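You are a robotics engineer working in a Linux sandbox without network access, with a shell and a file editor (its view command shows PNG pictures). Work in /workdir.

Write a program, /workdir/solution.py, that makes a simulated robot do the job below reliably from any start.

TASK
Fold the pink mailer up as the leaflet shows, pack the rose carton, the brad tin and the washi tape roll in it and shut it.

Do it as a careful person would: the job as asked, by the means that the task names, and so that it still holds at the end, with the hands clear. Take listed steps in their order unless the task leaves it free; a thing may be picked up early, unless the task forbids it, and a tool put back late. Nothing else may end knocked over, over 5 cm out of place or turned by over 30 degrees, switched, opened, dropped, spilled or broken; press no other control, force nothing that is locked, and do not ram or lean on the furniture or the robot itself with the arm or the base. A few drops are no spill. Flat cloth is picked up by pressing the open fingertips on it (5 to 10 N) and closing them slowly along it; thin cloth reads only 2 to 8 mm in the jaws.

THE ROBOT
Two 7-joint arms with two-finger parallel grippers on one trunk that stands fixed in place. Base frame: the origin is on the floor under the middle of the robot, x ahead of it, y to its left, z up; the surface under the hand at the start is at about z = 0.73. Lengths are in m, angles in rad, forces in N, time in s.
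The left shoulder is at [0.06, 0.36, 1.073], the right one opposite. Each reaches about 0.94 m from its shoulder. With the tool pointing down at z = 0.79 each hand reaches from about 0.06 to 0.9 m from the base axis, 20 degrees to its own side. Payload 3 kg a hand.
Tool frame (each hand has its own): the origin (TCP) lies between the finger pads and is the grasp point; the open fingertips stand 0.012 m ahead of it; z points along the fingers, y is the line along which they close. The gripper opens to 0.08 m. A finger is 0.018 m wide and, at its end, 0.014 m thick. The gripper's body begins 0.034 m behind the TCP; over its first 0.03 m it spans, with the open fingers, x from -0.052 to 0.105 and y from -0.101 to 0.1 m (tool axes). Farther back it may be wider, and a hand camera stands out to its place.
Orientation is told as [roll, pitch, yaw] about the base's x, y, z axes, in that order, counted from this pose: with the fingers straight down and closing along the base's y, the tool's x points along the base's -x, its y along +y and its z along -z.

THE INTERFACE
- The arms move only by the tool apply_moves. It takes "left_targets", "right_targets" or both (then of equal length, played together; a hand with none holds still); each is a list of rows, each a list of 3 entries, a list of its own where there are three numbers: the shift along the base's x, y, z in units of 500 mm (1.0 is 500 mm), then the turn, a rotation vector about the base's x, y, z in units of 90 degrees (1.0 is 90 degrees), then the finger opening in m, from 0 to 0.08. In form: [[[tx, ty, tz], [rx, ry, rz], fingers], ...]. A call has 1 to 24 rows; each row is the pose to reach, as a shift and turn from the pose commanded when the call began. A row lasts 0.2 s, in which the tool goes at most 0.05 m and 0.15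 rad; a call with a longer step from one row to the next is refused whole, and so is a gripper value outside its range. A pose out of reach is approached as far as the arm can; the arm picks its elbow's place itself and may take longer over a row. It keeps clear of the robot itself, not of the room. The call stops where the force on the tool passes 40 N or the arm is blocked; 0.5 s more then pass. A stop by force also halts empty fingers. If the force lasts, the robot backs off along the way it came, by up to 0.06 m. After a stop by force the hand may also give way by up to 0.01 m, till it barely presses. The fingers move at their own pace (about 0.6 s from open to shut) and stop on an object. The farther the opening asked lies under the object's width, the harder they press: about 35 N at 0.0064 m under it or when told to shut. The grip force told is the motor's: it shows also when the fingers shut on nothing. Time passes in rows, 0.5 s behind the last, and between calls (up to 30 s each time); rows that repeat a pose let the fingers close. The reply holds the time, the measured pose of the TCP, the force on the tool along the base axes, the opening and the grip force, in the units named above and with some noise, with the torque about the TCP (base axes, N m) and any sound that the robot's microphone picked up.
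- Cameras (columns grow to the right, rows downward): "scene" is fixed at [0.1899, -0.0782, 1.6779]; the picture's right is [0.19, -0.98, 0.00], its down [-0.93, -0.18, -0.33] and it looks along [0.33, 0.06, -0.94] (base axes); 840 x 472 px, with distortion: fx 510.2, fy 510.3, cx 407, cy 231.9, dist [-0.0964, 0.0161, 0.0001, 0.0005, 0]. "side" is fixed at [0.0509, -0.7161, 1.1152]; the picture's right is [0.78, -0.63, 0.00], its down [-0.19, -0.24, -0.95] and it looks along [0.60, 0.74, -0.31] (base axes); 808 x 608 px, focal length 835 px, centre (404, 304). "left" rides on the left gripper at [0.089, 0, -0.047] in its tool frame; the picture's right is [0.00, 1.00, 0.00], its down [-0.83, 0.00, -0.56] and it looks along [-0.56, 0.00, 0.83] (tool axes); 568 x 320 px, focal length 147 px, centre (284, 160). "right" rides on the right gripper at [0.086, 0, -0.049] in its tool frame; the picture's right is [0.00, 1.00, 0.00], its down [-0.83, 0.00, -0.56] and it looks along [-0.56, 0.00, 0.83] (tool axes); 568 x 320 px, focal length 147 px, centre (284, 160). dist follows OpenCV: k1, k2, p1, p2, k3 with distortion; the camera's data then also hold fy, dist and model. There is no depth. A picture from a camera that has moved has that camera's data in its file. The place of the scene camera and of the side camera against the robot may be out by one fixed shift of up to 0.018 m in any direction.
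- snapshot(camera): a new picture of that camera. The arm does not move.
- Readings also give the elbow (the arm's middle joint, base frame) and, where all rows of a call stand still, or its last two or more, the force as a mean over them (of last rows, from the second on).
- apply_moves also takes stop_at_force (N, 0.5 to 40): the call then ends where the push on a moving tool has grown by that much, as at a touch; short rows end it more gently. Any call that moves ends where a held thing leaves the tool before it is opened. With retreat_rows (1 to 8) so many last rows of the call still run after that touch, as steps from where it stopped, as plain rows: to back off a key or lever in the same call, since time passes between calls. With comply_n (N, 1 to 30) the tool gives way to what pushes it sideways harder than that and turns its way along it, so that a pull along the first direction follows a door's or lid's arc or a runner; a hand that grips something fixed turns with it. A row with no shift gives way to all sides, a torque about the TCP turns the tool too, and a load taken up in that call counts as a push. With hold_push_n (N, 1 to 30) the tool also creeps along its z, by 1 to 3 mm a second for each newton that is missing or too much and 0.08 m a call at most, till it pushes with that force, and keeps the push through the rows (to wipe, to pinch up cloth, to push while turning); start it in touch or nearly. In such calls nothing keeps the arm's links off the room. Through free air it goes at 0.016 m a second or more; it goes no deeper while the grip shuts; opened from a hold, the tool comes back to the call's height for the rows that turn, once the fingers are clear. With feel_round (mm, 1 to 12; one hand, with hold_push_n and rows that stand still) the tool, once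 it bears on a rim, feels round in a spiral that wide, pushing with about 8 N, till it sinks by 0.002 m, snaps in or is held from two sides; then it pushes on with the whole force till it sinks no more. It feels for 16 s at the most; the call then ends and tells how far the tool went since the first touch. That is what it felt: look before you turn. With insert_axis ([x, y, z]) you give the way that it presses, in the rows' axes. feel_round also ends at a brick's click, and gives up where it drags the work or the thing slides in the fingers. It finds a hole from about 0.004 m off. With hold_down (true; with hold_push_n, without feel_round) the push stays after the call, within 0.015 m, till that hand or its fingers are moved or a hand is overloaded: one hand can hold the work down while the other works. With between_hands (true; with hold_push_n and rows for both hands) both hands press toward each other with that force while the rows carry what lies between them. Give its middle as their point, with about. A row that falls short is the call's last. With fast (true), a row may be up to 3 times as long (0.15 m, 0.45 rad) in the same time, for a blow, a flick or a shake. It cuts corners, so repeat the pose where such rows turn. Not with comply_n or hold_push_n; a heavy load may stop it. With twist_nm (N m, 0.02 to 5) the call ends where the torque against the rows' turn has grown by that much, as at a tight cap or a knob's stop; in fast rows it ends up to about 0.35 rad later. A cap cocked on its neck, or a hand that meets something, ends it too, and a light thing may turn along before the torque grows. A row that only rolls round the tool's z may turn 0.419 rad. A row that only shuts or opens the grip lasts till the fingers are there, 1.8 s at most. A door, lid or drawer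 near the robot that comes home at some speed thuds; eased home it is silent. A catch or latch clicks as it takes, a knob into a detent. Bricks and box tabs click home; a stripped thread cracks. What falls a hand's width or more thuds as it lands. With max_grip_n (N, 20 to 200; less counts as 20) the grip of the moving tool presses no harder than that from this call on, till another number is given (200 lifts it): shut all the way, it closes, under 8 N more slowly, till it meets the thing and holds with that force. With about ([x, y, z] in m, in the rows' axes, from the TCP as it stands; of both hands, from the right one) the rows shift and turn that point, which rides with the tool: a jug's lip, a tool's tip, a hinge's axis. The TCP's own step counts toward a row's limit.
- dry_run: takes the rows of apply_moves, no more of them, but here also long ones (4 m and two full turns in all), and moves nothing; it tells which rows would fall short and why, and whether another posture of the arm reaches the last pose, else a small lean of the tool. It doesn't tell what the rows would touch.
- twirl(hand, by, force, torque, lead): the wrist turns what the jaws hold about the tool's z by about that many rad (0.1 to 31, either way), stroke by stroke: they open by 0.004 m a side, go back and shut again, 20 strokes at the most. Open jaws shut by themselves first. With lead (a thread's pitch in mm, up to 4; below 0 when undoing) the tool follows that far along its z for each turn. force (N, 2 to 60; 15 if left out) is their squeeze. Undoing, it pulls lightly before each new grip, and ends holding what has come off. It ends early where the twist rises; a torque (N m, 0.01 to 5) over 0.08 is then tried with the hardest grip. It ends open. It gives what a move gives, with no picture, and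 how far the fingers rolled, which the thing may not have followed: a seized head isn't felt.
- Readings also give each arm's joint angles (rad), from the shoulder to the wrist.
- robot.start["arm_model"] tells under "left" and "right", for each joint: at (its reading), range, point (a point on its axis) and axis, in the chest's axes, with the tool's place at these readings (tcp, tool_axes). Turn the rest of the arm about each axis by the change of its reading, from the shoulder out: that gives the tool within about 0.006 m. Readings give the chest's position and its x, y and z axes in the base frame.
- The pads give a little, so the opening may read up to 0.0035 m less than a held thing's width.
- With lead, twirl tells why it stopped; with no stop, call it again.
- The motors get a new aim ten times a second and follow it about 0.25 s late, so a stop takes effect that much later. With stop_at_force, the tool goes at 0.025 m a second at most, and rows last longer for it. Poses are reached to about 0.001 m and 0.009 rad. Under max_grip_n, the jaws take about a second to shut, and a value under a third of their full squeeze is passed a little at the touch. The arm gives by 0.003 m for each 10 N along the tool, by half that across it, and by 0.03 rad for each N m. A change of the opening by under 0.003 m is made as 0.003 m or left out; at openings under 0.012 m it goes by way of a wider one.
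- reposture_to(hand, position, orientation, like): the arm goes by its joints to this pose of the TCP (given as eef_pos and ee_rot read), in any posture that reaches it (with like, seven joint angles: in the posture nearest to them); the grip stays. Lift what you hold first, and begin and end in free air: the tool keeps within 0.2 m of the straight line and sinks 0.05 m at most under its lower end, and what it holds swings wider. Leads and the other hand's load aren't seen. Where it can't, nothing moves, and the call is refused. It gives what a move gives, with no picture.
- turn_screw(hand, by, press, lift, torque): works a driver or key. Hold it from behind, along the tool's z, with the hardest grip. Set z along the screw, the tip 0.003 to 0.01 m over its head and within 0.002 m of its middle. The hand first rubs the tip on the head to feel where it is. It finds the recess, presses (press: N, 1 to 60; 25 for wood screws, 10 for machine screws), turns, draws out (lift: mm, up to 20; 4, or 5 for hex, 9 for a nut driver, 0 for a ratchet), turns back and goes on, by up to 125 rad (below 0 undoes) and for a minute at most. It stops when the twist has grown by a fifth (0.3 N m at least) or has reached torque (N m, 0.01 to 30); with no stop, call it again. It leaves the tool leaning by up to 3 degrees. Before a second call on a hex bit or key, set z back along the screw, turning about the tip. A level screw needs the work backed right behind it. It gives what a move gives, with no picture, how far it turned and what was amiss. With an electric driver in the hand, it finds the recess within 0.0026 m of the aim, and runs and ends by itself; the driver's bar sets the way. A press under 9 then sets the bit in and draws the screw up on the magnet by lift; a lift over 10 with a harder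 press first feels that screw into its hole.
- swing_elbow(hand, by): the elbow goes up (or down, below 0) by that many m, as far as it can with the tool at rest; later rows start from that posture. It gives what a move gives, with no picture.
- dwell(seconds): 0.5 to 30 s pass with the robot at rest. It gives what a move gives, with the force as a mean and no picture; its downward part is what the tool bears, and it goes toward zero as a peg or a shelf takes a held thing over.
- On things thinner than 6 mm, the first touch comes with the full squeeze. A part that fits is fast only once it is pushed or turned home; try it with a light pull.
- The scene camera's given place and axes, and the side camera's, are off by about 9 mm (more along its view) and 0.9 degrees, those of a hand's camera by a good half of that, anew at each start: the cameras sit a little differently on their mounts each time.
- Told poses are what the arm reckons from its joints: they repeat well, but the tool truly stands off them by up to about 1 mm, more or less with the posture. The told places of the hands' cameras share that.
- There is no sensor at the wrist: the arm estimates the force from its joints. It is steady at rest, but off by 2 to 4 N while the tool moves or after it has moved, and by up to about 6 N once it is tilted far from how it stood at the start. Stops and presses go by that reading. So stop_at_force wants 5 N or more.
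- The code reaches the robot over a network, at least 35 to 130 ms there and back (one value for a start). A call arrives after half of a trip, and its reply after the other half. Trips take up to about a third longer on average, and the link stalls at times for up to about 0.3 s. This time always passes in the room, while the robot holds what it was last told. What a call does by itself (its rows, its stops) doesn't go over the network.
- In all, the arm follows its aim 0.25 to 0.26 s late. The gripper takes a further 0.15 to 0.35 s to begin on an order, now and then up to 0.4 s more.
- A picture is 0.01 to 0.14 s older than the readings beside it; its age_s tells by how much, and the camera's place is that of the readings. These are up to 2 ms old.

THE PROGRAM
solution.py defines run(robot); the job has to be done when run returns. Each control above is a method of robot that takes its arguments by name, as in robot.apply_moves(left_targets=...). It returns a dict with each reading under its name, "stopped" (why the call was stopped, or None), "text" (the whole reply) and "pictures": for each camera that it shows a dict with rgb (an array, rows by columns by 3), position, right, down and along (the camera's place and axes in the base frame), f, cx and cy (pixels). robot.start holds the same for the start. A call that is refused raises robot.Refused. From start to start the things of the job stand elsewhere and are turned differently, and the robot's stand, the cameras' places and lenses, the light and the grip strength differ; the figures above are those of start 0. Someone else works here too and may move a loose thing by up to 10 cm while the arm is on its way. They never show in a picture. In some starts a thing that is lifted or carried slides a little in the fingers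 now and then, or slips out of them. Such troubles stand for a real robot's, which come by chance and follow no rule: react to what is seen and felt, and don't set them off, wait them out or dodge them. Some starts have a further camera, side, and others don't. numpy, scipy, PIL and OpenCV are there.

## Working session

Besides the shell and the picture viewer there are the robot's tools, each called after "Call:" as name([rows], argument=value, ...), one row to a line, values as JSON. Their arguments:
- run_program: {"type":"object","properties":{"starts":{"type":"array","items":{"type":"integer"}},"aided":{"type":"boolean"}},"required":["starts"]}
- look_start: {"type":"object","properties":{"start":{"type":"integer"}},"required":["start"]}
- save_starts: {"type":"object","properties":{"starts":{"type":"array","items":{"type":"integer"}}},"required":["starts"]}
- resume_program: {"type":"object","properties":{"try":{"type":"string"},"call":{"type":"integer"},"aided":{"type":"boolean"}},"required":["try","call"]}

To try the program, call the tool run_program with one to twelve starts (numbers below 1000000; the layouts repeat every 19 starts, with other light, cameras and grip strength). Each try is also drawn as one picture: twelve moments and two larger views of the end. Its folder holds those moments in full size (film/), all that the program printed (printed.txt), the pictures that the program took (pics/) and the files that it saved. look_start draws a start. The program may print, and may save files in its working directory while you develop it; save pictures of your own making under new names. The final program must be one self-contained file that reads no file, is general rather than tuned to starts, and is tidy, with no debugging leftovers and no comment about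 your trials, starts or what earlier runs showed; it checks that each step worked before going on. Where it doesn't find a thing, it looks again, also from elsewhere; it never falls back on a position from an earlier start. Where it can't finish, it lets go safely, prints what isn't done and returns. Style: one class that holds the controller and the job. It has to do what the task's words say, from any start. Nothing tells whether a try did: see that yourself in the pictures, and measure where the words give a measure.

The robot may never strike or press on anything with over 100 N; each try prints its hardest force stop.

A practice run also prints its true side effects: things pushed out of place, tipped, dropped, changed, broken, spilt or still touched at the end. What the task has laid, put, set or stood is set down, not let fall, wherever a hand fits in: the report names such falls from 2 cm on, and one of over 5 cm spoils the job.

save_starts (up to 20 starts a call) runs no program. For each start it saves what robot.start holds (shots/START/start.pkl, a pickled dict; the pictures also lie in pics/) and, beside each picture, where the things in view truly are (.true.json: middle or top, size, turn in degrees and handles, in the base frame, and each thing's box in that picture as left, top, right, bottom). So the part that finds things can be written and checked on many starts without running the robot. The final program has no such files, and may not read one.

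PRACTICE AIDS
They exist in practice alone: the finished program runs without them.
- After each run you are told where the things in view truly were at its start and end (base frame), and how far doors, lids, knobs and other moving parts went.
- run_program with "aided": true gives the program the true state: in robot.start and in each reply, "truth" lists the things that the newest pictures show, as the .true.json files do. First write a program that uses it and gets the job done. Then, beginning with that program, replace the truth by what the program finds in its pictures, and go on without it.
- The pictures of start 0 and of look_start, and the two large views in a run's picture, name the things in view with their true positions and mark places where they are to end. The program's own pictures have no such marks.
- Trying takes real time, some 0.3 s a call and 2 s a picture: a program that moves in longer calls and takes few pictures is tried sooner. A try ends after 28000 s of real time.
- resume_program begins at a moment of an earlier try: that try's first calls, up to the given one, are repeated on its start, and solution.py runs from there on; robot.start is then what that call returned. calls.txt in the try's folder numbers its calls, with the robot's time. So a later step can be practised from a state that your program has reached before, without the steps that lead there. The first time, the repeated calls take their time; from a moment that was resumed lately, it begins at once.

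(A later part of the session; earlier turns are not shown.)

```bash
cd /workdir; ls; wc -l src/*; cat dev/x2.py
```

```text
dev
pics
runs
shots
solution.py
src
src_v1
src_v2
src_v3
start0
v
  158 src/1_geometry.py
  178 src/2_control.py
  344 src/3_vision.py
   59 src/4_things.py
  388 src/5_fold.py
  237 src/6_shut.py
   76 src/7_run.py
 1440 total

def run(robot):
    s = Dev(robot); name = 'rose carton'; over, goal = STOWING[name]['over'], STOWING[name]['goal']
    s.box = vec(*[479.3239962480017, -189.63026112367248, -89.92352104814445]); s.aim['left'] = s.world(s.holding(name, over, 78)); s.box = vec(*[481.0490628350462, -191.5852980029772, -89.89733764270241]); s.laden = True
    def peek(tag):
        s.robot.T = {}; t = s.truth(('left', 'right', 'scene'))
        builtins.print(tag, t['box'], t['tilt'], t['things'].get(name), s.measured('left')[0], s.measured('left')[2], s.force('left'), s.reading['left_grasp_force'])
    s.go('left', [s.holding(name, over, floor) for floor in (78, 32)], step=20)
    high = s.lower('left', s.world(s.holding(name, over, 5)))
    s.go('left', [s.holding(name, place, high + floor) for place, floor in ((over, 5.5), (goal, 5), (goal, 3.7))], step=4)
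    peek('slid'); s.laden = False
    loose = jaws(s.aim['left'], 44)[0]
    s.move({'left': [loose] * 3 + [shifted(loose, z=85)]}, step=20); peek('released')
    s.go('left', [s.holding(name, (22, 26), floor) for floor in (50, 3.5)], step=20); peek('down')
    s.go('left', [s.holding(name, (-4.5, 26), 3.5)], step=5); peek('pushed')
    s.go('left', [s.holding(name, (6, 26), floor) for floor in (3.5, 90)], step=30); peek('up')
```

```bash
cd /workdir; cat src/1_geometry.py src/2_control.py
```

```text
"""Fold the pink mailer as its leaflet shows, pack three things in it and shut it.

Lengths are in mm and angles in degrees. The world frame is the robot's base frame with z = 0 on the table.
The box frame has its origin under the middle of the mailer's floor, X to its right and Y toward its lid.
A pose is a tuple of the TCP's place, the tool's axes and the opening of the jaws.
"""
import re
from contextlib import suppress

import cv2
import numpy as np
from scipy.spatial.transform import Rotation

TABLE_HEIGHT = 0.73
ATTEMPTS = 6
CELL = 1.5
HANDS = ('left', 'right')
SIDES = {-1: 'left', 1: 'right'}
DOWN = np.diag([-1., 1., -1.])
FLIP_X, FLIP_Y = np.diag([-1., 1., 1.]), np.diag([1., -1., 1.])
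interp = np.interp


def vec(*values):
    return np.array(values, float)


def sin(degrees):
    return np.sin(np.radians(degrees))


def cos(degrees):
    return np.cos(np.radians(degrees))


def about(axis, degrees):
    cross = np.array([[0, -axis[2], axis[1]], [axis[2], 0, -axis[0]], [-axis[1], axis[0], 0]])
    return np.eye(3) + sin(degrees) * cross + (1 - cos(degrees)) * cross @ cross


def rx(degrees):
    return about((1, 0, 0), degrees)


def ry(degrees):
    return about((0, 1, 0), degrees)


def rz(degrees):
    return about((0, 0, 1), degrees)


def turn_between(start, end):
    """The rotation vector, in rad, from one orientation to another."""
    return Rotation.from_matrix(end @ start.T).as_rotvec()


def wrap(degrees, period=360):
    return (degrees + period / 2) % period - period / 2


def sweep(start, end, step):
    """Evenly spaced values after start, up to end."""
    return list(np.linspace(start, end, int(abs(end - start) / step) + 2)[1:])


def touching(point, axes, spot, opening):
    """The pose that puts a spot of the hand, given in the tool frame, on a point."""
    return vec(*point) - axes @ vec(*spot), axes, opening


def shifted(pose, x=0., y=0., z=0.):
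    return pose[0] + vec(x, y, z), pose[1], pose[2]


def drawn_back(pose, distance):
    return pose[0] - distance * pose[1][:, 2], pose[1], pose[2]


def settling(pose, depth):
    """Poses that come down to a surface ever more slowly, and end so far under it."""
    return [shifted(pose, z=height) for height in [40, 22, 12, 7, 4] + sweep(4, -depth, .8)]


def jaws(pose, *openings):
    """The same pose with each of these openings."""
    return [(pose[0], pose[1], opening) for opening in openings]


def cut_pattern():
    """Each panel of the flat blank: its parent, a point on its crease, the way it extends, and its outline."""
    def flip(outline, x, y=1):
        return [(a * x, b * y) for a, b in outline]

    ear = [(80, 54), (126.3, 54.5), (126.3, 86), (102, 101.8), (80, 101.8)]
    wing = [(72, 108), (85, 112), (97, 120), (107, 132), (115, 150), (115, 181.5), (72, 198)]
    tuck = [(68, 204), (68, 232), (62, 244), (50, 250)]
    inner = [(143, 48), (194, 46), (194, 8), (197, 8)]
    panels = {
        'floor': (None, None, None, [(-83.2, -51.5), (83.2, -51.5), (83.2, 51.5), (-83.2, 51.5)]),
        'front': ('floor', (0, -51.5), (0, -1), [(-80, -51.5), (-80, -104), (80, -104), (80, -51.5)]),
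        'back': ('floor', (0, 51.5), (0, 1), [(-80, 51.5), (-80, 104.4), (80, 104.4), (80, 51.5)]),
        'lid': ('back', (0, 104.4), (0, 1), [(-72, 104.4), (-72, 204), (72, 204), (72, 104.4)]),
        'tuck': ('lid', (0, 204), (0, 1), tuck + flip(tuck, -1)[::-1]),
    }
    for side, name in SIDES.items():
        for part, parent, crease, outline in (
                ('front ear', 'front', 80, flip(ear, 1, -1)),
                ('back ear', 'back', 80, ear),
                ('wing', 'lid', 72, wing),
                ('outer', 'floor', 83.2, [(83.2, -52), (136.2, -52), (136.2, 52), (83.2, 52)]),
                ('top', f'{name} outer', 136.2, [(136.2, -50), (143, -49), (143, 49), (136.2, 50)]),
                ('inner', f'{name} top', 143, inner + flip(inner, 1, -1)[::-1])):
            panels[f'{name} {part}'] = (parent, (side * crease, 0), (side, 0), flip(outline, side))
    return panels


PANELS = cut_pattern()
CARD, BOARD = 3., 6.
SIDE_CHAIN = (53, 6.8, 51)
LID_CHAIN = (53, 99.6, 46)
THINGS = {'rose carton': (54, 40, 21), 'brad tin': (44, 44, 20), 'washi tape roll': (44, 44, 20)}
# Where each thing comes down in the box, where it is slid to, and the offset and tilt of the grip on it.
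STOWING = {
    'rose carton': {'over': (-21, 14), 'goal': (-23, 20), 'grip': (-8, 8)},
    'brad tin': {'over': (22, 16), 'goal': (23, 26), 'grip': (-3, 8)},
    'washi tape roll': {'over': (4, -23), 'goal': (5, -14), 'grip': (-5, 0)},
}


def panel_frames(folds):
    """For each panel, the rotation and shift that take it from the flat blank to these fold angles."""
    frames = {'floor': (np.eye(3), np.zeros(3))}
    for name, (parent, crease, way, _) in PANELS.items():
        if parent:
            turn, pivot = about((way[1], -way[0], 0), folds.get(name, 0)), vec(*crease, CARD / 2)
            axes, shift = frames[parent]
            frames[name] = (axes @ turn, shift + axes @ (pivot - turn @ pivot))
    return frames


def on_panel(name, folds, point):
    axes, shift = panel_frames(folds)[name]
    return axes @ vec(*point) + shift


def chain_end(lengths, angles, tilt=90, below=0., squeeze=0.):
    """Where a fingertip bears on the end of a chain of panels, as (outward, up) from the chain's first crease.

    The finger leans by tilt; its tip lies so far below the card's end and presses into it by squeeze."""
    point, heading = vec(0, CARD / 2), 0
    for length, angle in zip(lengths, angles):
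        heading += angle
        point = point + length * vec(cos(heading), sin(heading))
    along, finger = vec(cos(heading), sin(heading)), max(heading, 90 - tilt)
    return point + CARD / 2 * vec(along[1], -along[0]) - below * vec(cos(finger), sin(finger)) - squeeze * along


class MailerPacker:
    """Drives both arms, keeps track of the mailer in the cameras, and does the job step by step."""

    def __init__(self, robot):
        self.robot = robot
        self.reading = robot.start
        self.arms = robot.start['arm_model']
        self.chest = vec(*robot.start['chest position'])
        self.aim = {hand: self.measured(hand) for hand in HANDS}
        self.mounts = {camera: np.zeros(6) for camera in HANDS + ('scene',)}
        self.box = None
        self.folds = {name: 0. for name in PANELS if name != 'floor'}
        self.holder = None
        self.grip_box = None
        self.grip_angle = None
        self.pressing = None
        self.clicked = False
        self.laden = False
        self.curled = set()
        self.locked = set()
        self.lid_home = False
        self.obstacles = None
        self.board = None
        self.things = {}
        self.pattern, self.rim = self.sample_pattern()

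    # ------------------------------------------------------------------ arm control

    def measured(self, hand):
        place = (vec(*self.reading[f'{hand}_eef_pos']) - vec(0, 0, TABLE_HEIGHT)) * 1000
        axes = Rotation.from_euler('xyz', self.reading[f'{hand}_ee_rot']).as_matrix() @ DOWN
        return place, axes, self.reading[f'{hand}_opening'] * 1000

    def force(self, hand):
        return vec(*self.reading[f'{hand}_ft_force'])

    def relax(self, *hands):
        """Note that these hands are now told to stay where they are."""
        for hand in hands:
            self.aim[hand] = self.measured(hand)[:2] + self.aim[hand][2:]

    def world(self, pose, side=1, box=None):
        """A pose in the box frame, mirrored for the box's left side, in the world frame."""
        x, y, yaw = self.box if box is None else box
        place, axes, opening = pose
        if side < 0:
            place, axes = FLIP_X @ place, FLIP_X @ axes @ FLIP_Y
        return vec(x, y, 0) + rz(yaw) @ place, rz(yaw) @ axes, opening

    def plan_rows(self, paths, step, turn_step):
        """Cut the hands' paths into rows that are short enough."""
        rows, last = [], {hand: self.aim[hand] for hand in paths}
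        for poses in zip(*paths.values()):
            goal = dict(zip(paths, poses))
            turns = {hand: turn_between(last[hand][1], goal[hand][1]) for hand in paths}
            count = max(int(max(np.linalg.norm(goal[hand][0] - last[hand][0]) / step,
                                np.degrees(np.linalg.norm(turns[hand])) / turn_step)) + 1 for hand in paths)
            for share in np.arange(1, count + 1) / count:
                rows.append({hand: (last[hand][0] + share * (goal[hand][0] - last[hand][0]),
                                    Rotation.from_rotvec(share * turns[hand]).as_matrix() @ last[hand][1],
                                    goal[hand][2]) for hand in paths})
            last = goal
        return rows

    def move(self, paths, step=45, turn_step=8, leeway=16, **options):
        """Take one or both hands through lists of world poses. Raises where an arm is stopped or falls short."""
        rows, resumed = self.plan_rows(paths, step, turn_step), 0
        while rows:
            batch = rows[:-(-len(rows) // -(-len(rows) // 24))]
            targets = {f'{hand}_targets': [
                [((row[hand][0] - self.aim[hand][0]) / 500).tolist(),
                 (turn_between(self.aim[hand][1], row[hand][1]) / (np.pi / 2)).tolist(),
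                 float(np.clip(row[hand][2], 0, 80)) / 1000] for row in batch] for hand in batch[0]}
            self.reading = self.robot.apply_moves(**targets, **options)
            self.aim.update(batch[-1])
            self.clicked |= 'click' in self.reading['text']
            stopped = self.reading['stopped']
            if not stopped:
                rows = rows[len(batch):]
                if any(np.linalg.norm(self.measured(hand)[0] - self.aim[hand][0]) > leeway for hand in batch[0]):
                    raise RuntimeError('an arm fell short of its aim')
                continue
            wanted = dict(self.aim)
            self.relax(*HANDS)
            resumed += 1
            if 'left the tool' not in stopped or self.laden or resumed > 8:
                raise RuntimeError(stopped)
            # Card that slides out from between the pads ends a call, and takes the push off both hands.
            row = re.search(r'row (\d+)', stopped)
            rest = rows[int(row.group(1)) - 1 if row else len(batch) - 1:]
            hands = [hand for hand in HANDS if hand != self.pressing]
            rows = self.plan_rows({hand: [r.get(hand, wanted[hand]) for r in rest] for hand in hands}, step, turn_step)

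    def go(self, hand, poses, side=1, **options):
        """Take one hand through poses in the box frame."""
        self.move({hand: [self.world(pose, side) for pose in poses]}, **options)

    def lift(self, hand, height, **options):
        self.move({hand: [shifted(self.aim[hand], z=height)]}, **options)

    def creep(self, hand, step, wanted, count):
        """Repeat a small step till the hand reads this force against it. Tells whether it does."""
        against = -step / np.linalg.norm(step)
        for _ in range(count):
            if self.force(hand) @ against < wanted:
                self.move({hand: [shifted(self.aim[hand], *step)]})
        return self.force(hand) @ against >= wanted

    def lower(self, hand, pose):
        """Go down gently to a world pose, and tell how far above it something stopped the hand."""
        with suppress(RuntimeError):
            self.move({hand: [pose]}, step=5, stop_at_force=8)
        return self.aim[hand][0][2] - pose[0][2]

    def press_down(self, hand, wanted, reach, step=1.):
        return self.creep(hand, vec(0, 0, -step), wanted, int(reach / step))

    def arm_at(self, hand, joints):
        """The TCP, the tool's axes, and a point and the axis of each joint, at these joint angles."""
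        model = self.arms[hand]
        turn, shift, points, axes = np.eye(3), self.chest.copy(), [], []
        for point, axis, angle in zip(np.array(model['point']), np.array(model['axis']), joints - model['at']):
            axis = axis / np.linalg.norm(axis)
            points.append(turn @ point + shift)
            axes.append(turn @ axis)
            joint = about(axis, np.degrees(angle))
            shift, turn = shift + turn @ (point - joint @ point), turn @ joint
        tool = Rotation.from_matrix(np.transpose(model['tool_axes'])).as_matrix()
        return turn @ model['tcp'] + shift, turn @ tool, np.array(points), np.array(axes)

    def elbow_swing(self, hand, joints):
        """How far the elbow is swung outward from above the line from shoulder to wrist."""
        points = self.arm_at(hand, joints)[2]
        line = (points[5] - points[0]) / np.linalg.norm(points[5] - points[0])
        up = vec(0, 0, 1) - line * line[2]
        out = np.cross(up, line) * (1 if hand == 'left' else -1)
        return np.degrees(np.arctan2((points[3] - points[0]) @ out, (points[3] - points[0]) @ up))

    def joints_for(self, hand, place, axes, swing):
        """Joint angles for a TCP pose in the base frame, with the elbow swung out, found from a plain posture."""
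        joints = vec(.1, .4, 0, 2.2, 0, .6, 0)
        first_place, first_axes = self.arm_at(hand, joints)[:2]
        first_swing, turn = self.elbow_swing(hand, joints), turn_between(first_axes, axes)
        for share in np.arange(1, 9) / 8:
            goal_place = first_place + share * (place - first_place)
            goal_axes = Rotation.from_rotvec(share * turn).as_matrix() @ first_axes
            goal_swing = first_swing + min(1, 2 * share) * (swing - first_swing)
            for _ in range(25):
                tcp, tool, points, hinges = self.arm_at(hand, joints)
                now = self.elbow_swing(hand, joints)
                error = np.r_[goal_place - tcp, .3 * turn_between(tool, goal_axes), .003 * (goal_swing - now)]
                if np.linalg.norm(error) < (3e-4 if share == 1 else 5e-3):
                    break
                slope = [30 * (self.elbow_swing(hand, joints + 1e-4 * unit) - now) for unit in np.eye(7)[:4]]
                jacobian = np.vstack([np.cross(hinges, tcp - points).T, .3 * hinges.T, slope + [0, 0, 0]])
                change = jacobian.T @ np.linalg.solve(jacobian @ jacobian.T + 1e-4 * np.eye(7), error)
                joints = joints + change * min(1, .3 / np.abs(change).max())
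        middle = np.mean(self.arms[hand]['range'][6])
        joints[6] = middle + wrap(joints[6] - middle, 2 * np.pi)
        return joints

    def swing_to(self, hand, pose, swing=45):
        """Go through free air to a world pose, with the elbow out so that the forearms keep apart."""
        place = pose[0] / 1000 + vec(0, 0, TABLE_HEIGHT)
        try:
            self.reading = self.robot.reposture_to(
                hand=hand, position=place.tolist(),
                orientation=Rotation.from_matrix(pose[1] @ DOWN).as_euler('xyz').tolist(),
                like=self.joints_for(hand, place, pose[1], swing).tolist())
        except self.robot.Refused:
            self.move({hand: [pose]}, step=30)
            return
        self.relax(hand)
        if self.reading['stopped']:
            self.relax(*HANDS)
            raise RuntimeError(self.reading['stopped'])
        self.move({hand: [pose]})
```

```bash
cd /workdir; cat src/3_vision.py src/4_things.py
```

```text
    # ------------------------------------------------------------------ pictures

    def picture(self, camera):
        """A new picture, with its camera's place, colour maps, and a mask of what the hands leave in view."""
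        shot = self.robot.snapshot(camera=camera)['pictures'][camera]
        rgb = cv2.GaussianBlur(shot['rgb'].astype(np.float32), (0, 0), .7)
        red, green, blue = np.log(rgb + 8).transpose(2, 0, 1)
        view = {
            'camera': camera, 'rgb': rgb, 'warm': red - green, 'cool': blue - green,
            'place': (vec(*shot['position']) - vec(0, 0, TABLE_HEIGHT)) * 1000,
            'axes': np.array([shot['right'], shot['down'], shot['along']], float),
            'focal': vec(shot['f'], shot.get('fy', shot['f'])), 'middle': vec(shot['cx'], shot['cy']) - .5,
            'lens': shot.get('dist'), 'hands': {hand: self.measured(hand) for hand in HANDS},
        }
        pinkness = np.minimum(view['warm'], .75 * view['warm'] + 2.5 * view['cool'])
        view['pink'] = np.clip((pinkness + .02) / .16, 0, 1) * (view['cool'] < .1 + .5 * view['warm'])
        view['rosy'] = rgb @ np.float32([1, -2.5, 1.5])
        view['open'] = self.hand_mask(view)
        return view

    def camera_pose(self, view, mounts=None):
        correction = (mounts or self.mounts)[view['camera']]
        axes = Rotation.from_rotvec(correction[3:], degrees=True).as_matrix() @ view['axes']
        return view['place'] + correction[:3] @ view['axes'], axes

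    def project(self, view, points, mounts=None):
        """The pixels of world points, and their depths."""
        place, axes = self.camera_pose(view, mounts)
        local = (points - place) @ axes.T
        flat = local[..., :2] / np.maximum(local[..., 2:], 1)
        if view['lens'] is not None:
            k1, k2, _, _, k3 = view['lens']
            square = np.minimum((flat ** 2).sum(-1, keepdims=True), 1.5)
            flat = flat * (1 + k1 * square + k2 * square ** 2 + k3 * square ** 3)
        return view['middle'] + view['focal'] * flat, local[..., 2]

    @staticmethod
    def sample(image, pixels):
        pixels = np.clip(pixels, -1e4, 1e4).astype(np.float32)
        return cv2.remap(image, pixels[..., 0], pixels[..., 1], cv2.INTER_LINEAR)

    def hand_mask(self, view):
        mask = np.ones(view['pink'].shape, np.float32)
        for hand, (place, axes, opening) in view['hands'].items():
            blocks = [((-34, -105, -100), (34, 105, -31))]
            for sign in (-1, 1):
                blocks += [((-12, sign * (opening / 2 - 3), -12), (12, sign * (opening / 2 + 20), 15)),
                           ((-14, sign * (opening / 2 - 3), -34), (14, sign * (opening / 2 + 30), -8))]
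            if hand != view['camera']:
                blocks += [((-58, -55, -330), (55, 55, -56)), ((30, -22, -92), (115, 22, -36))]
            for low, high in blocks:
                points = np.stack(np.meshgrid(*np.linspace(low, high, 5).T), -1).reshape(-1, 3)
                pixels, depth = self.project(view, points @ axes.T + place)
                if (depth > 15).sum() > 2:
                    cv2.fillConvexPoly(mask, cv2.convexHull(pixels[depth > 15].astype(np.int32)), 0)
        return mask

    def from_above(self, view, key, middle, size, cell, height=0.):
        """One of a picture's maps on a level plane (rows along y, columns along x), and where it is seen."""
        xs, ys = (middle[i] + cell * np.arange(-int(size[i] / 2 / cell), int(size[i] / 2 / cell) + 1) for i in (0, 1))
        grid = np.dstack([*np.meshgrid(xs, ys), np.full((len(ys), len(xs)), height)])
        pixels, depth = self.project(view, grid)
        return self.sample(view[key], pixels), (self.sample(view['open'], pixels) > .99) & (depth > 20), grid

    def vantage(self, hand, middle, apart=125, height=200, turn=0):
        """A pose from which a hand's camera looks in at a place from that hand's side."""
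        sign = 1 if hand == 'left' else -1
        heading = rz(sign * (90 + turn))
        place = vec(middle[0], middle[1] + sign * apart, height) + heading @ vec(50, 0, 0)
        return place, heading @ ry(13) @ rz(180) @ DOWN, 80

    # ------------------------------------------------------------------ the mailer's model in pictures

    @staticmethod
    def sample_pattern():
        """A map of the flat blank by panel number, and points along the panels' rims with their outward normals."""
        pattern, rim = np.zeros((600, 600), np.uint8), []
        for number, (_, _, _, outline) in enumerate(PANELS.values()):
            corners = np.array(outline, float)
            cv2.fillPoly(pattern, [np.round(corners + 300).astype(np.int32)], number + 1)
            way = np.sign(cv2.contourArea(corners.astype(np.float32), True))
            for start, end in zip(corners, np.roll(corners, -1, 0)):
                length = np.linalg.norm(end - start)
                normal, count = way * vec(end[1] - start[1], start[0] - end[0]) / length, int(length / 5) + 1
                rim += [(number, *(start + (end - start) * (i + .5) / count), *normal) for i in range(count)]
        rim = np.array(rim)
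        numbers = rim[:, 0].astype(int)
        beyond = np.round(rim[:, 1:3] + 1.4 * rim[:, 3:5] + 300).astype(int)
        names = list(PANELS)
        joined = [other > 0 and (PANELS[names[own]][0] == names[other - 1] or PANELS[names[other - 1]][0] == names[own])
                  for own, other in zip(numbers, pattern[beyond[:, 1], beyond[:, 0]])]
        return pattern, {'panel': numbers, 'point': np.c_[rim[:, 1:3], np.full(len(rim), CARD / 2)],
                         'normal': np.c_[rim[:, 3:5], np.zeros(len(rim))], 'crease': np.array(joined)}

    @staticmethod
    def placed_panels(box, folds):
        frames, heading = panel_frames(folds).values(), rz(box[2])
        return (np.array([heading @ axes for axes, _ in frames]),
                np.array([heading @ shift for _, shift in frames]) + vec(box[0], box[1], 0))

    def silhouette(self, view, panels, shrink=1):
        numbers = self.rim['panel']
        points = np.einsum('nij,nj->ni', panels[0][numbers], self.rim['point']) + panels[1][numbers]
        pixels, depth = self.project(view, points)
        pixels = (np.clip((pixels + .5) / shrink - .5, -2000, 2000) * 8).astype(np.int32)
        mask = np.zeros([size // shrink for size in view['pink'].shape], np.uint8)
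        for number in range(len(PANELS)):
            outline = pixels[(numbers == number) & (depth > 10)]
            if len(outline) > 2:
                cv2.fillPoly(mask, [outline], 1, shift=3)
        return mask

    def search_shape(self, views, loose, stray):
        """Bring the model's silhouette over the pink of the pictures, by trying shifts and fold angles."""
        votes = [cv2.resize((2 * view['pink'] - 1) * view['open'], None, fx=.5, fy=.5, interpolation=cv2.INTER_AREA)
                 for view in views]
        expected = dict(self.folds)

        def score(box, folds):
            panels = self.placed_panels(box, folds)
            cover = sum(vote[self.silhouette(view, panels, 2) > 0].sum() for view, vote in zip(views, votes))
            return cover - sum(.6 * abs(folds[name] - expected[name]) for name in loose)

        if stray > 32:
            shifts = [vec(x, y, turn) for x in range(-120, 121, 24) for y in range(-120, 121, 24)
                      for turn in range(-45, 46, 15)]
            self.box = self.box + max(shifts, key=lambda shift: score(self.box + shift, self.folds))
        best = score(self.box, self.folds)
        for size in [size for size in (32, 16, 8, 4, 2) if size <= stray] or [0]:
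            for _ in range(8 if size else 0):
                trials = [self.box + sign * size * step for step in np.diag([1, 1, .4]) for sign in (-1, 1)]
                scores = [score(box, self.folds) for box in trials]
                if max(scores) <= best:
                    break
                best, self.box = max(scores), trials[int(np.argmax(scores))]
            for name in loose if size <= 8 else ():
                angles = self.folds[name] + vec(-7, -3, 3, 7)
                if size in (8, 0) or size == stray:
                    angles = np.r_[angles, np.arange(-60 if name == 'lid' else 0, 116, 8)]
                for angle in angles:
                    trial = score(self.box, {**self.folds, name: angle})
                    if trial > best:
                        best, self.folds[name] = trial, angle

    def visible_rim(self, view, panels):
        """The rim points at which a picture should change from pink to something else."""
        numbers, eye = self.rim['panel'], self.camera_pose(view)[0]
        eyes = np.einsum('nji,nj->ni', panels[0], eye - panels[1])
        sight = eyes[numbers] - self.rim['point']
        sight /= np.linalg.norm(sight, axis=1, keepdims=True)
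        facing = np.sign(sight[:, 2:]) * vec(0, 0, 1)
        toward = (sight * self.rim['normal']).sum(1, keepdims=True)
        round_fold = self.rim['normal'] * np.abs(sight[:, 2:]) - facing * toward
        round_fold /= np.linalg.norm(round_fold, axis=1, keepdims=True) + 1e-9
        local = self.rim['point'] + CARD / 2 * np.where(self.rim['crease'][:, None], round_fold, facing)

        def placed(points):
            return np.einsum('nij,nj->ni', panels[0][numbers], points) + panels[1][numbers]

        points = placed(local)
        pixels, depth = self.project(view, points)
        tangent = self.project(view, placed(local + np.cross(vec(0, 0, 1), self.rim['normal'])))[0] - pixels
        outward = self.project(view, placed(local + self.rim['normal']))[0] - pixels
        normal = tangent[:, ::-1] * (1, -1) / (np.linalg.norm(tangent, axis=1, keepdims=True) + 1e-9)
        normal *= np.sign((normal * outward).sum(1, keepdims=True))
        seen = (depth > 25) & (np.abs(sight[:, 2]) > .12)
        for offset in (-4, 4):
            seen &= self.sample(view['open'], (pixels + offset * normal)[None])[0] > .99
        for number, (axes, shift, own_eye) in enumerate(zip(*panels, eyes)):
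            ray = (points - shift) @ axes - own_eye
            share = (CARD / 2 - own_eye[2]) / np.where(np.abs(ray[:, 2]) < 1e-6, 1e-6, ray[:, 2])
            cells = np.clip(own_eye[:2] + share[:, None] * ray[:, :2] + 300.5, 0, 599).astype(int)
            seen &= ~((numbers != number) & (share > 0) & ((1 - share) * depth > 2.5)
                      & (self.pattern[cells[:, 1], cells[:, 0]] == number + 1))
        mask = self.silhouette(view, panels)
        outline = self.sample(mask, (pixels + 3 * normal)[None])[0] == 0
        cut_face = ~self.rim['crease'] & (toward[:, 0] * CARD * view['focal'][0] > 1.2 * depth)
        keep = np.flatnonzero(seen & (outline | cut_face))
        return {'index': keep, 'local': local[keep], 'pixel': pixels[keep], 'normal': normal[keep],
                'weight': np.where(outline[keep], 1, .4)}

    def match_rim(self, view, panels, reach):
        """The visible rim points, each with the nearby place where the pink of the picture ends."""
        rim = self.visible_rim(view, panels)
        if not len(rim['index']):
            return None
        steps = np.arange(-reach - 2, reach + 2.1, .5)
        lines = rim['pixel'][:, None] + steps[:, None] * rim['normal'][:, None]
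        along = rim['normal'][:, None, ::-1] * (1, -1)
        pink, rosy = (np.mean([self.sample(view[key], lines + i * along) for i in (-1, 0, 1)], 0)
                      for key in ('pink', 'rosy'))
        drop = pink[:, :-8] - np.minimum(pink[:, 8:], pink[:, 6:-2])
        slope = rosy[:, 2:-6] - rosy[:, 6:-2]
        merit = np.clip(drop - .3, 0, .5) * np.clip(slope, 0, None) * np.exp(-.5 * (steps[4:-4] / reach) ** 2)
        best, each = np.clip(merit.argmax(1), 1, merit.shape[1] - 2), np.arange(len(merit))
        before, peak, after = (slope[each, best + i] for i in (-1, 0, 1))
        fine = np.clip((after - before) / np.maximum(2 * (2 * peak - before - after), 1e-3), -1.5, 1.5)
        rim['found'] = rim['pixel'] + (steps[4:-4][best] + .5 * fine)[:, None] * rim['normal']
        rim['matched'] = merit[each, best] > .5
        return rim

    def fit_model(self, views, slack, cameras=(), reaches=(8, 5, 3, 2, 2)):
        """Fit the mailer's place, the folds named in slack and these cameras' mounts to the edges in pictures.

        Tells what share of the model's outline was found."""
        names = list(slack)

        def unpack(values):
            mounts = dict(zip(cameras, values[3 + len(names):].reshape(-1, 6)))
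            return values[:3], {**self.folds, **dict(zip(names, values[3:]))}, {**self.mounts, **mounts}

        def misses(values):
            box, folds, mounts = unpack(values)
            axes, shifts = self.placed_panels(box, folds)
            parts = []
            for view, rim in matches:
                numbers = self.rim['panel'][rim['index']]
                points = np.einsum('nij,nj->ni', axes[numbers], rim['local']) + shifts[numbers]
                parts.append(((self.project(view, points, mounts)[0] - rim['found']) * rim['normal']).sum(1))
            return np.concatenate(parts)

        values = np.concatenate([self.box, [self.folds[name] for name in names], *(self.mounts[c] for c in cameras)])
        prior = np.r_[values[:3 + len(names)], np.zeros(6 * len(cameras))]
        spread = np.r_[5, 5, 3, list(slack.values()), [6, 6, 6, .7, .7, .7] * len(cameras)]
        for reach in reaches:
            panels = self.placed_panels(self.box, self.folds)
            matches = [(view, rim) for view in views for rim in [self.match_rim(view, panels, reach)] if rim]
            if not matches:
                return 0.
            weight, matched = (np.concatenate([rim[key] for _, rim in matches]) for key in ('weight', 'matched'))
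            miss = misses(values)
            jacobian = np.array([(misses(values + .05 * unit) - miss) / .05 for unit in np.eye(len(values))]).T
            change = np.zeros(len(values))
            for cut in reach * vec(1.5, 1, .8, .7):
                trust = .5 * weight * matched * np.clip(1 - ((miss + jacobian @ change) / cut) ** 2, 0, 1) ** 2
                change = -np.linalg.solve((jacobian.T * trust) @ jacobian + np.diag(spread ** -2.),
                                          (jacobian.T * trust) @ miss + (values - prior) / spread ** 2)
            values = values + change
            self.box, self.folds, self.mounts = unpack(values)
        return np.average(matched & (np.abs(miss + jacobian @ change) < 1.2), weights=weight)

    def look(self, *loose, stray=8):
        """Measure the mailer with both hands' cameras. The folds named may be far from what is expected."""
        views = [self.picture(hand) for hand in HANDS]
        box, folds, fits = self.box, self.folds, []
        for reach in (stray, 32, 120):
            self.box, self.folds = box.copy(), dict(folds)
            self.search_shape(views, loose, reach)
            fits.append((self.fit_model(views, self.slack(loose)) - .05 * len(fits), self.box, self.folds))
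            if fits[-1][0] > .68:
                break
        match, self.box, self.folds = max(fits, key=lambda fit: fit[0])
        if match < .5:
            self.box, self.folds = box, folds
            raise RuntimeError('the mailer is not seen as expected')

    def slack(self, loose):
        """How far each fold may be off: little while it is still flat or is locked in the box."""
        return {name: 10 if name in loose else 1 if self.fixed(name) or abs(angle) < 3 else 4
                for name, angle in self.folds.items()}

    def fixed(self, name):
        """Whether a latched side holds this fold square."""
        return any(name in ('front', 'back') or name.startswith(SIDES[side]) and 'wing' not in name
                   for side in self.locked)

    def latched(self, side):
        return side in self.locked

    # ------------------------------------------------------------------ finding the blank and the free table

    def footprint(self, yaw, cell):
        half = int(290 / cell)
        mask = np.zeros((2 * half + 1, 2 * half + 1), np.float32)
        for _, _, _, outline in PANELS.values():
            corners = np.array(outline) @ rz(yaw)[:2, :2].T / cell + half
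            cv2.fillPoly(mask, [np.round(corners).astype(np.int32)], 1)
        return mask

    def match_blank(self, views):
        """The place of the flat blank in these pictures, or None."""
        layers = [self.from_above(view, 'pink', (550, -50), (900, 1400), 8, CARD) for view in views]
        pink, grid = np.max([layer * seen for layer, seen, _ in layers], 0), layers[0][2]
        best, box = .55, None
        for yaw in range(-270, 90, 5):
            shape = self.footprint(yaw, 8)
            kernel = (2 * shape - cv2.dilate(shape, np.ones((7, 7)))) / shape.sum()
            _, score, _, (column, row) = cv2.minMaxLoc(cv2.filter2D(pink, -1, kernel, borderType=cv2.BORDER_CONSTANT))
            if score > best:
                best, box = score, vec(*grid[row, column, :2], yaw)
        return box

    def find_blank(self):
        """Find the flat blank, and learn from pictures of it how the hands' cameras truly sit."""
        self.move({hand: [(vec(480, -300 * side, 300), DOWN, 80)] for side, hand in SIDES.items()})
        for middle in ((470, -130), (430, -250), (500, 0), (470, -130)):
            for hand in HANDS:
                self.swing_to(hand, self.vantage(hand, middle, 170, 300), 40)
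            views = [self.picture(camera) for camera in HANDS + ('scene',)]
            self.box = self.match_blank(views)
            if self.box is None:
                continue
            middle = self.world((vec(0, 45, 0), DOWN, 0))[0]
            middle[0] = np.clip(middle[0], 450, 540)
            for turn in (65, 0, -65):
                self.move({hand: [self.vantage(hand, middle, 130, 220, turn)] for hand in HANDS})
                views += [self.picture(hand) for hand in HANDS]
            self.mounts = {camera: np.zeros(6) for camera in self.mounts}
            self.search_shape(views[3:], (), 16)
            if self.fit_model(views, {}, tuple(self.mounts), (12, 8, 8, 5, 3, 2, 2)) > .75:
                self.map_table(views)
                return
        raise RuntimeError('the flat mailer was not found')

    def map_table(self, views):
        """Mark what is not bare table, by the vote of several pictures, and find the board with the things on it."""
        against, total, green = 0, 0, 0
        for view in views:
            warm, seen, grid = self.from_above(view, 'warm', (550, -100), (800, 1500), 5)
            cool, light = (self.from_above(view, key, (550, -100), (800, 1500), 5)[0] for key in ('cool', 'rgb'))
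            local = np.clip((grid - vec(*self.box[:2], 0)) @ rz(self.box[2]) + 300, 0, 599).astype(int)
            blank, around = (cv2.dilate(self.pattern, np.ones((size, size)))[local[..., 1], local[..., 0]] > 0
                             for size in (25, 70))
            table, light = around & ~blank & seen, light.sum(2)
            if table.sum() < 100:
                continue
            warm, cool = warm - np.median(warm[table]), cool - np.median(cool[table])
            other = (np.hypot(warm, cool) > .16) | (light < .35 * np.median(light[table]))
            against, total, green = against + (other & seen & ~blank), total + seen, green + (seen & (warm < -.2))
        self.obstacles = cv2.medianBlur((against > .55 * total).astype(np.uint8), 3), grid
        count, _, stats, middles = cv2.connectedComponentsWithStats((green > .5 * total).astype(np.uint8))
        if count > 1:
            self.board = grid[0, 0, :2] + 5 * middles[1 + stats[1:, cv2.CC_STAT_AREA].argmax()]

    def free_spot(self, wish, near, far, left, right, nearest=440):
        """The place closest to the wish that has so much bare table before, behind, left and right of it."""
        blocked, grid = self.obstacles
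        kernel = np.ones(((left + right) // 5 + 1, (near + far) // 5 + 1), np.float32)
        crowding = cv2.filter2D(blocked.astype(np.float32), -1, kernel, anchor=(near // 5, right // 5))
        offset = grid[..., :2] - wish
        cost = 4 * crowding + np.hypot(2 * offset[..., 0], offset[..., 1])
        cost[(np.abs(grid[..., 1] - self.box[1]) > 300) | (grid[..., 0] < nearest)] = np.inf
        return grid[np.unravel_index(cost.argmin(), cost.shape)][:2]

    # ------------------------------------------------------------------ finding the three things

    def thing_scores(self, view, middle, size, height):
        """For each thing and heading, a map of how well its top fits the picture on a level plane."""
        rgb, seen, grid = self.from_above(view, 'rgb', middle, (size, size), CELL, height)
        colour = np.log(rgb + 8)
        warm, cool = colour[..., 0] - colour[..., 1], colour[..., 2] - colour[..., 1]
        slopes = [cv2.Sobel(cv2.GaussianBlur(colour, (0, 0), .7), -1, *order) / 8 for order in ((1, 0), (0, 1))]
        inside = cv2.erode(seen.astype(np.uint8), np.ones((5, 5)))
        x, y = np.meshgrid(*[CELL * np.arange(-25, 26)] * 2)
        radius, bearing = np.hypot(x, y), np.degrees(np.arctan2(y, x))

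        def edges(heading):
            across, along = (np.linalg.norm(slopes[0] * cos(angle) + slopes[1] * sin(angle), axis=2)
                             for angle in (heading, heading + 90))
            return inside * across / (across + along + .05)

        def mean_under(image, shape):
            return cv2.filter2D(image.astype(np.float32), -1, (shape / shape.sum()).astype(np.float32),
                                borderType=cv2.BORDER_CONSTANT)

        def all_of(parts):
            return np.exp(np.mean(np.log(np.clip(parts, .02, None)), 0))

        def line(distance):
            return np.exp(-.5 * distance ** 2)

        ring = all_of([mean_under(edges(heading), line(radius - 22) * (np.abs(wrap(bearing - heading)) < 15))
                       for heading in range(0, 360, 30)])
        purple = seen & (warm + cool > .2) & (np.minimum(warm, cool) > .02)
        pale = seen & (warm + cool < .2) & (np.abs(warm) < .17) & (cool > -.3)
        scores = {'washi tape roll': [(0, ring * mean_under(purple, line(radius - 19.5)))], 'rose carton': [],
                  'brad tin': [(0, ring * mean_under(pale, np.abs(radius - 18) < 1.5))]}
        for yaw in range(0, 180, 5):
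            along, across = x * cos(yaw) + y * sin(yaw), y * cos(yaw) - x * sin(yaw)
            pairs = (edges(yaw), along, 27, across, 10), (edges(yaw + 90), across, 20, along, 13)
            outline = [mean_under(image, line(out - way * reach) * (np.abs(beside - part * length) < .9 * length))
                       for image, out, reach, beside, length in pairs for way in (-1, 1) for part in (-1, 1)]
            border = (np.abs(along) < 24) & (np.abs(across) < 17) & ((np.abs(along) > 20) | (np.abs(across) > 13))
            scores['rose carton'].append((yaw, all_of(outline) * mean_under(pale, border)))
        return scores, grid

    def spot_things(self, middle, size):
        """Note the place, heading and footing of each thing that the left hand's camera shows around a place."""
        view, top = self.picture('left'), 20.5
        scores, grid = self.thing_scores(view, middle, size, CARD + top)
        green = self.from_above(view, 'warm', middle, (size, size), CELL, BOARD)[0] < -.12
        eye, free = self.camera_pose(view)[0], np.ones(green.shape)
        for name, least in (('washi tape roll', .5), ('rose carton', .5), ('brad tin', .42)):
            yaw, score = max(scores[name], key=lambda pair: (pair[1] * free).max())
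            score = score * free
            if score.max() > least:
                distance = np.linalg.norm(grid - grid[np.unravel_index(score.argmax(), score.shape)], axis=2)
                peak = np.clip(score - .85 * score.max(), 0, None) * (distance < 4)
                place = np.tensordot(peak, grid, 2) / peak.sum()
                floor = CARD if self.inside(place) else BOARD * (green[np.abs(distance - 34) < 4].mean() > .3)
                place = eye + (place - eye) * (eye[2] - floor - top) / (eye[2] - place[2])
                self.things[name] = vec(*place[:2], yaw, floor)
                free = free * (distance > 34)
```

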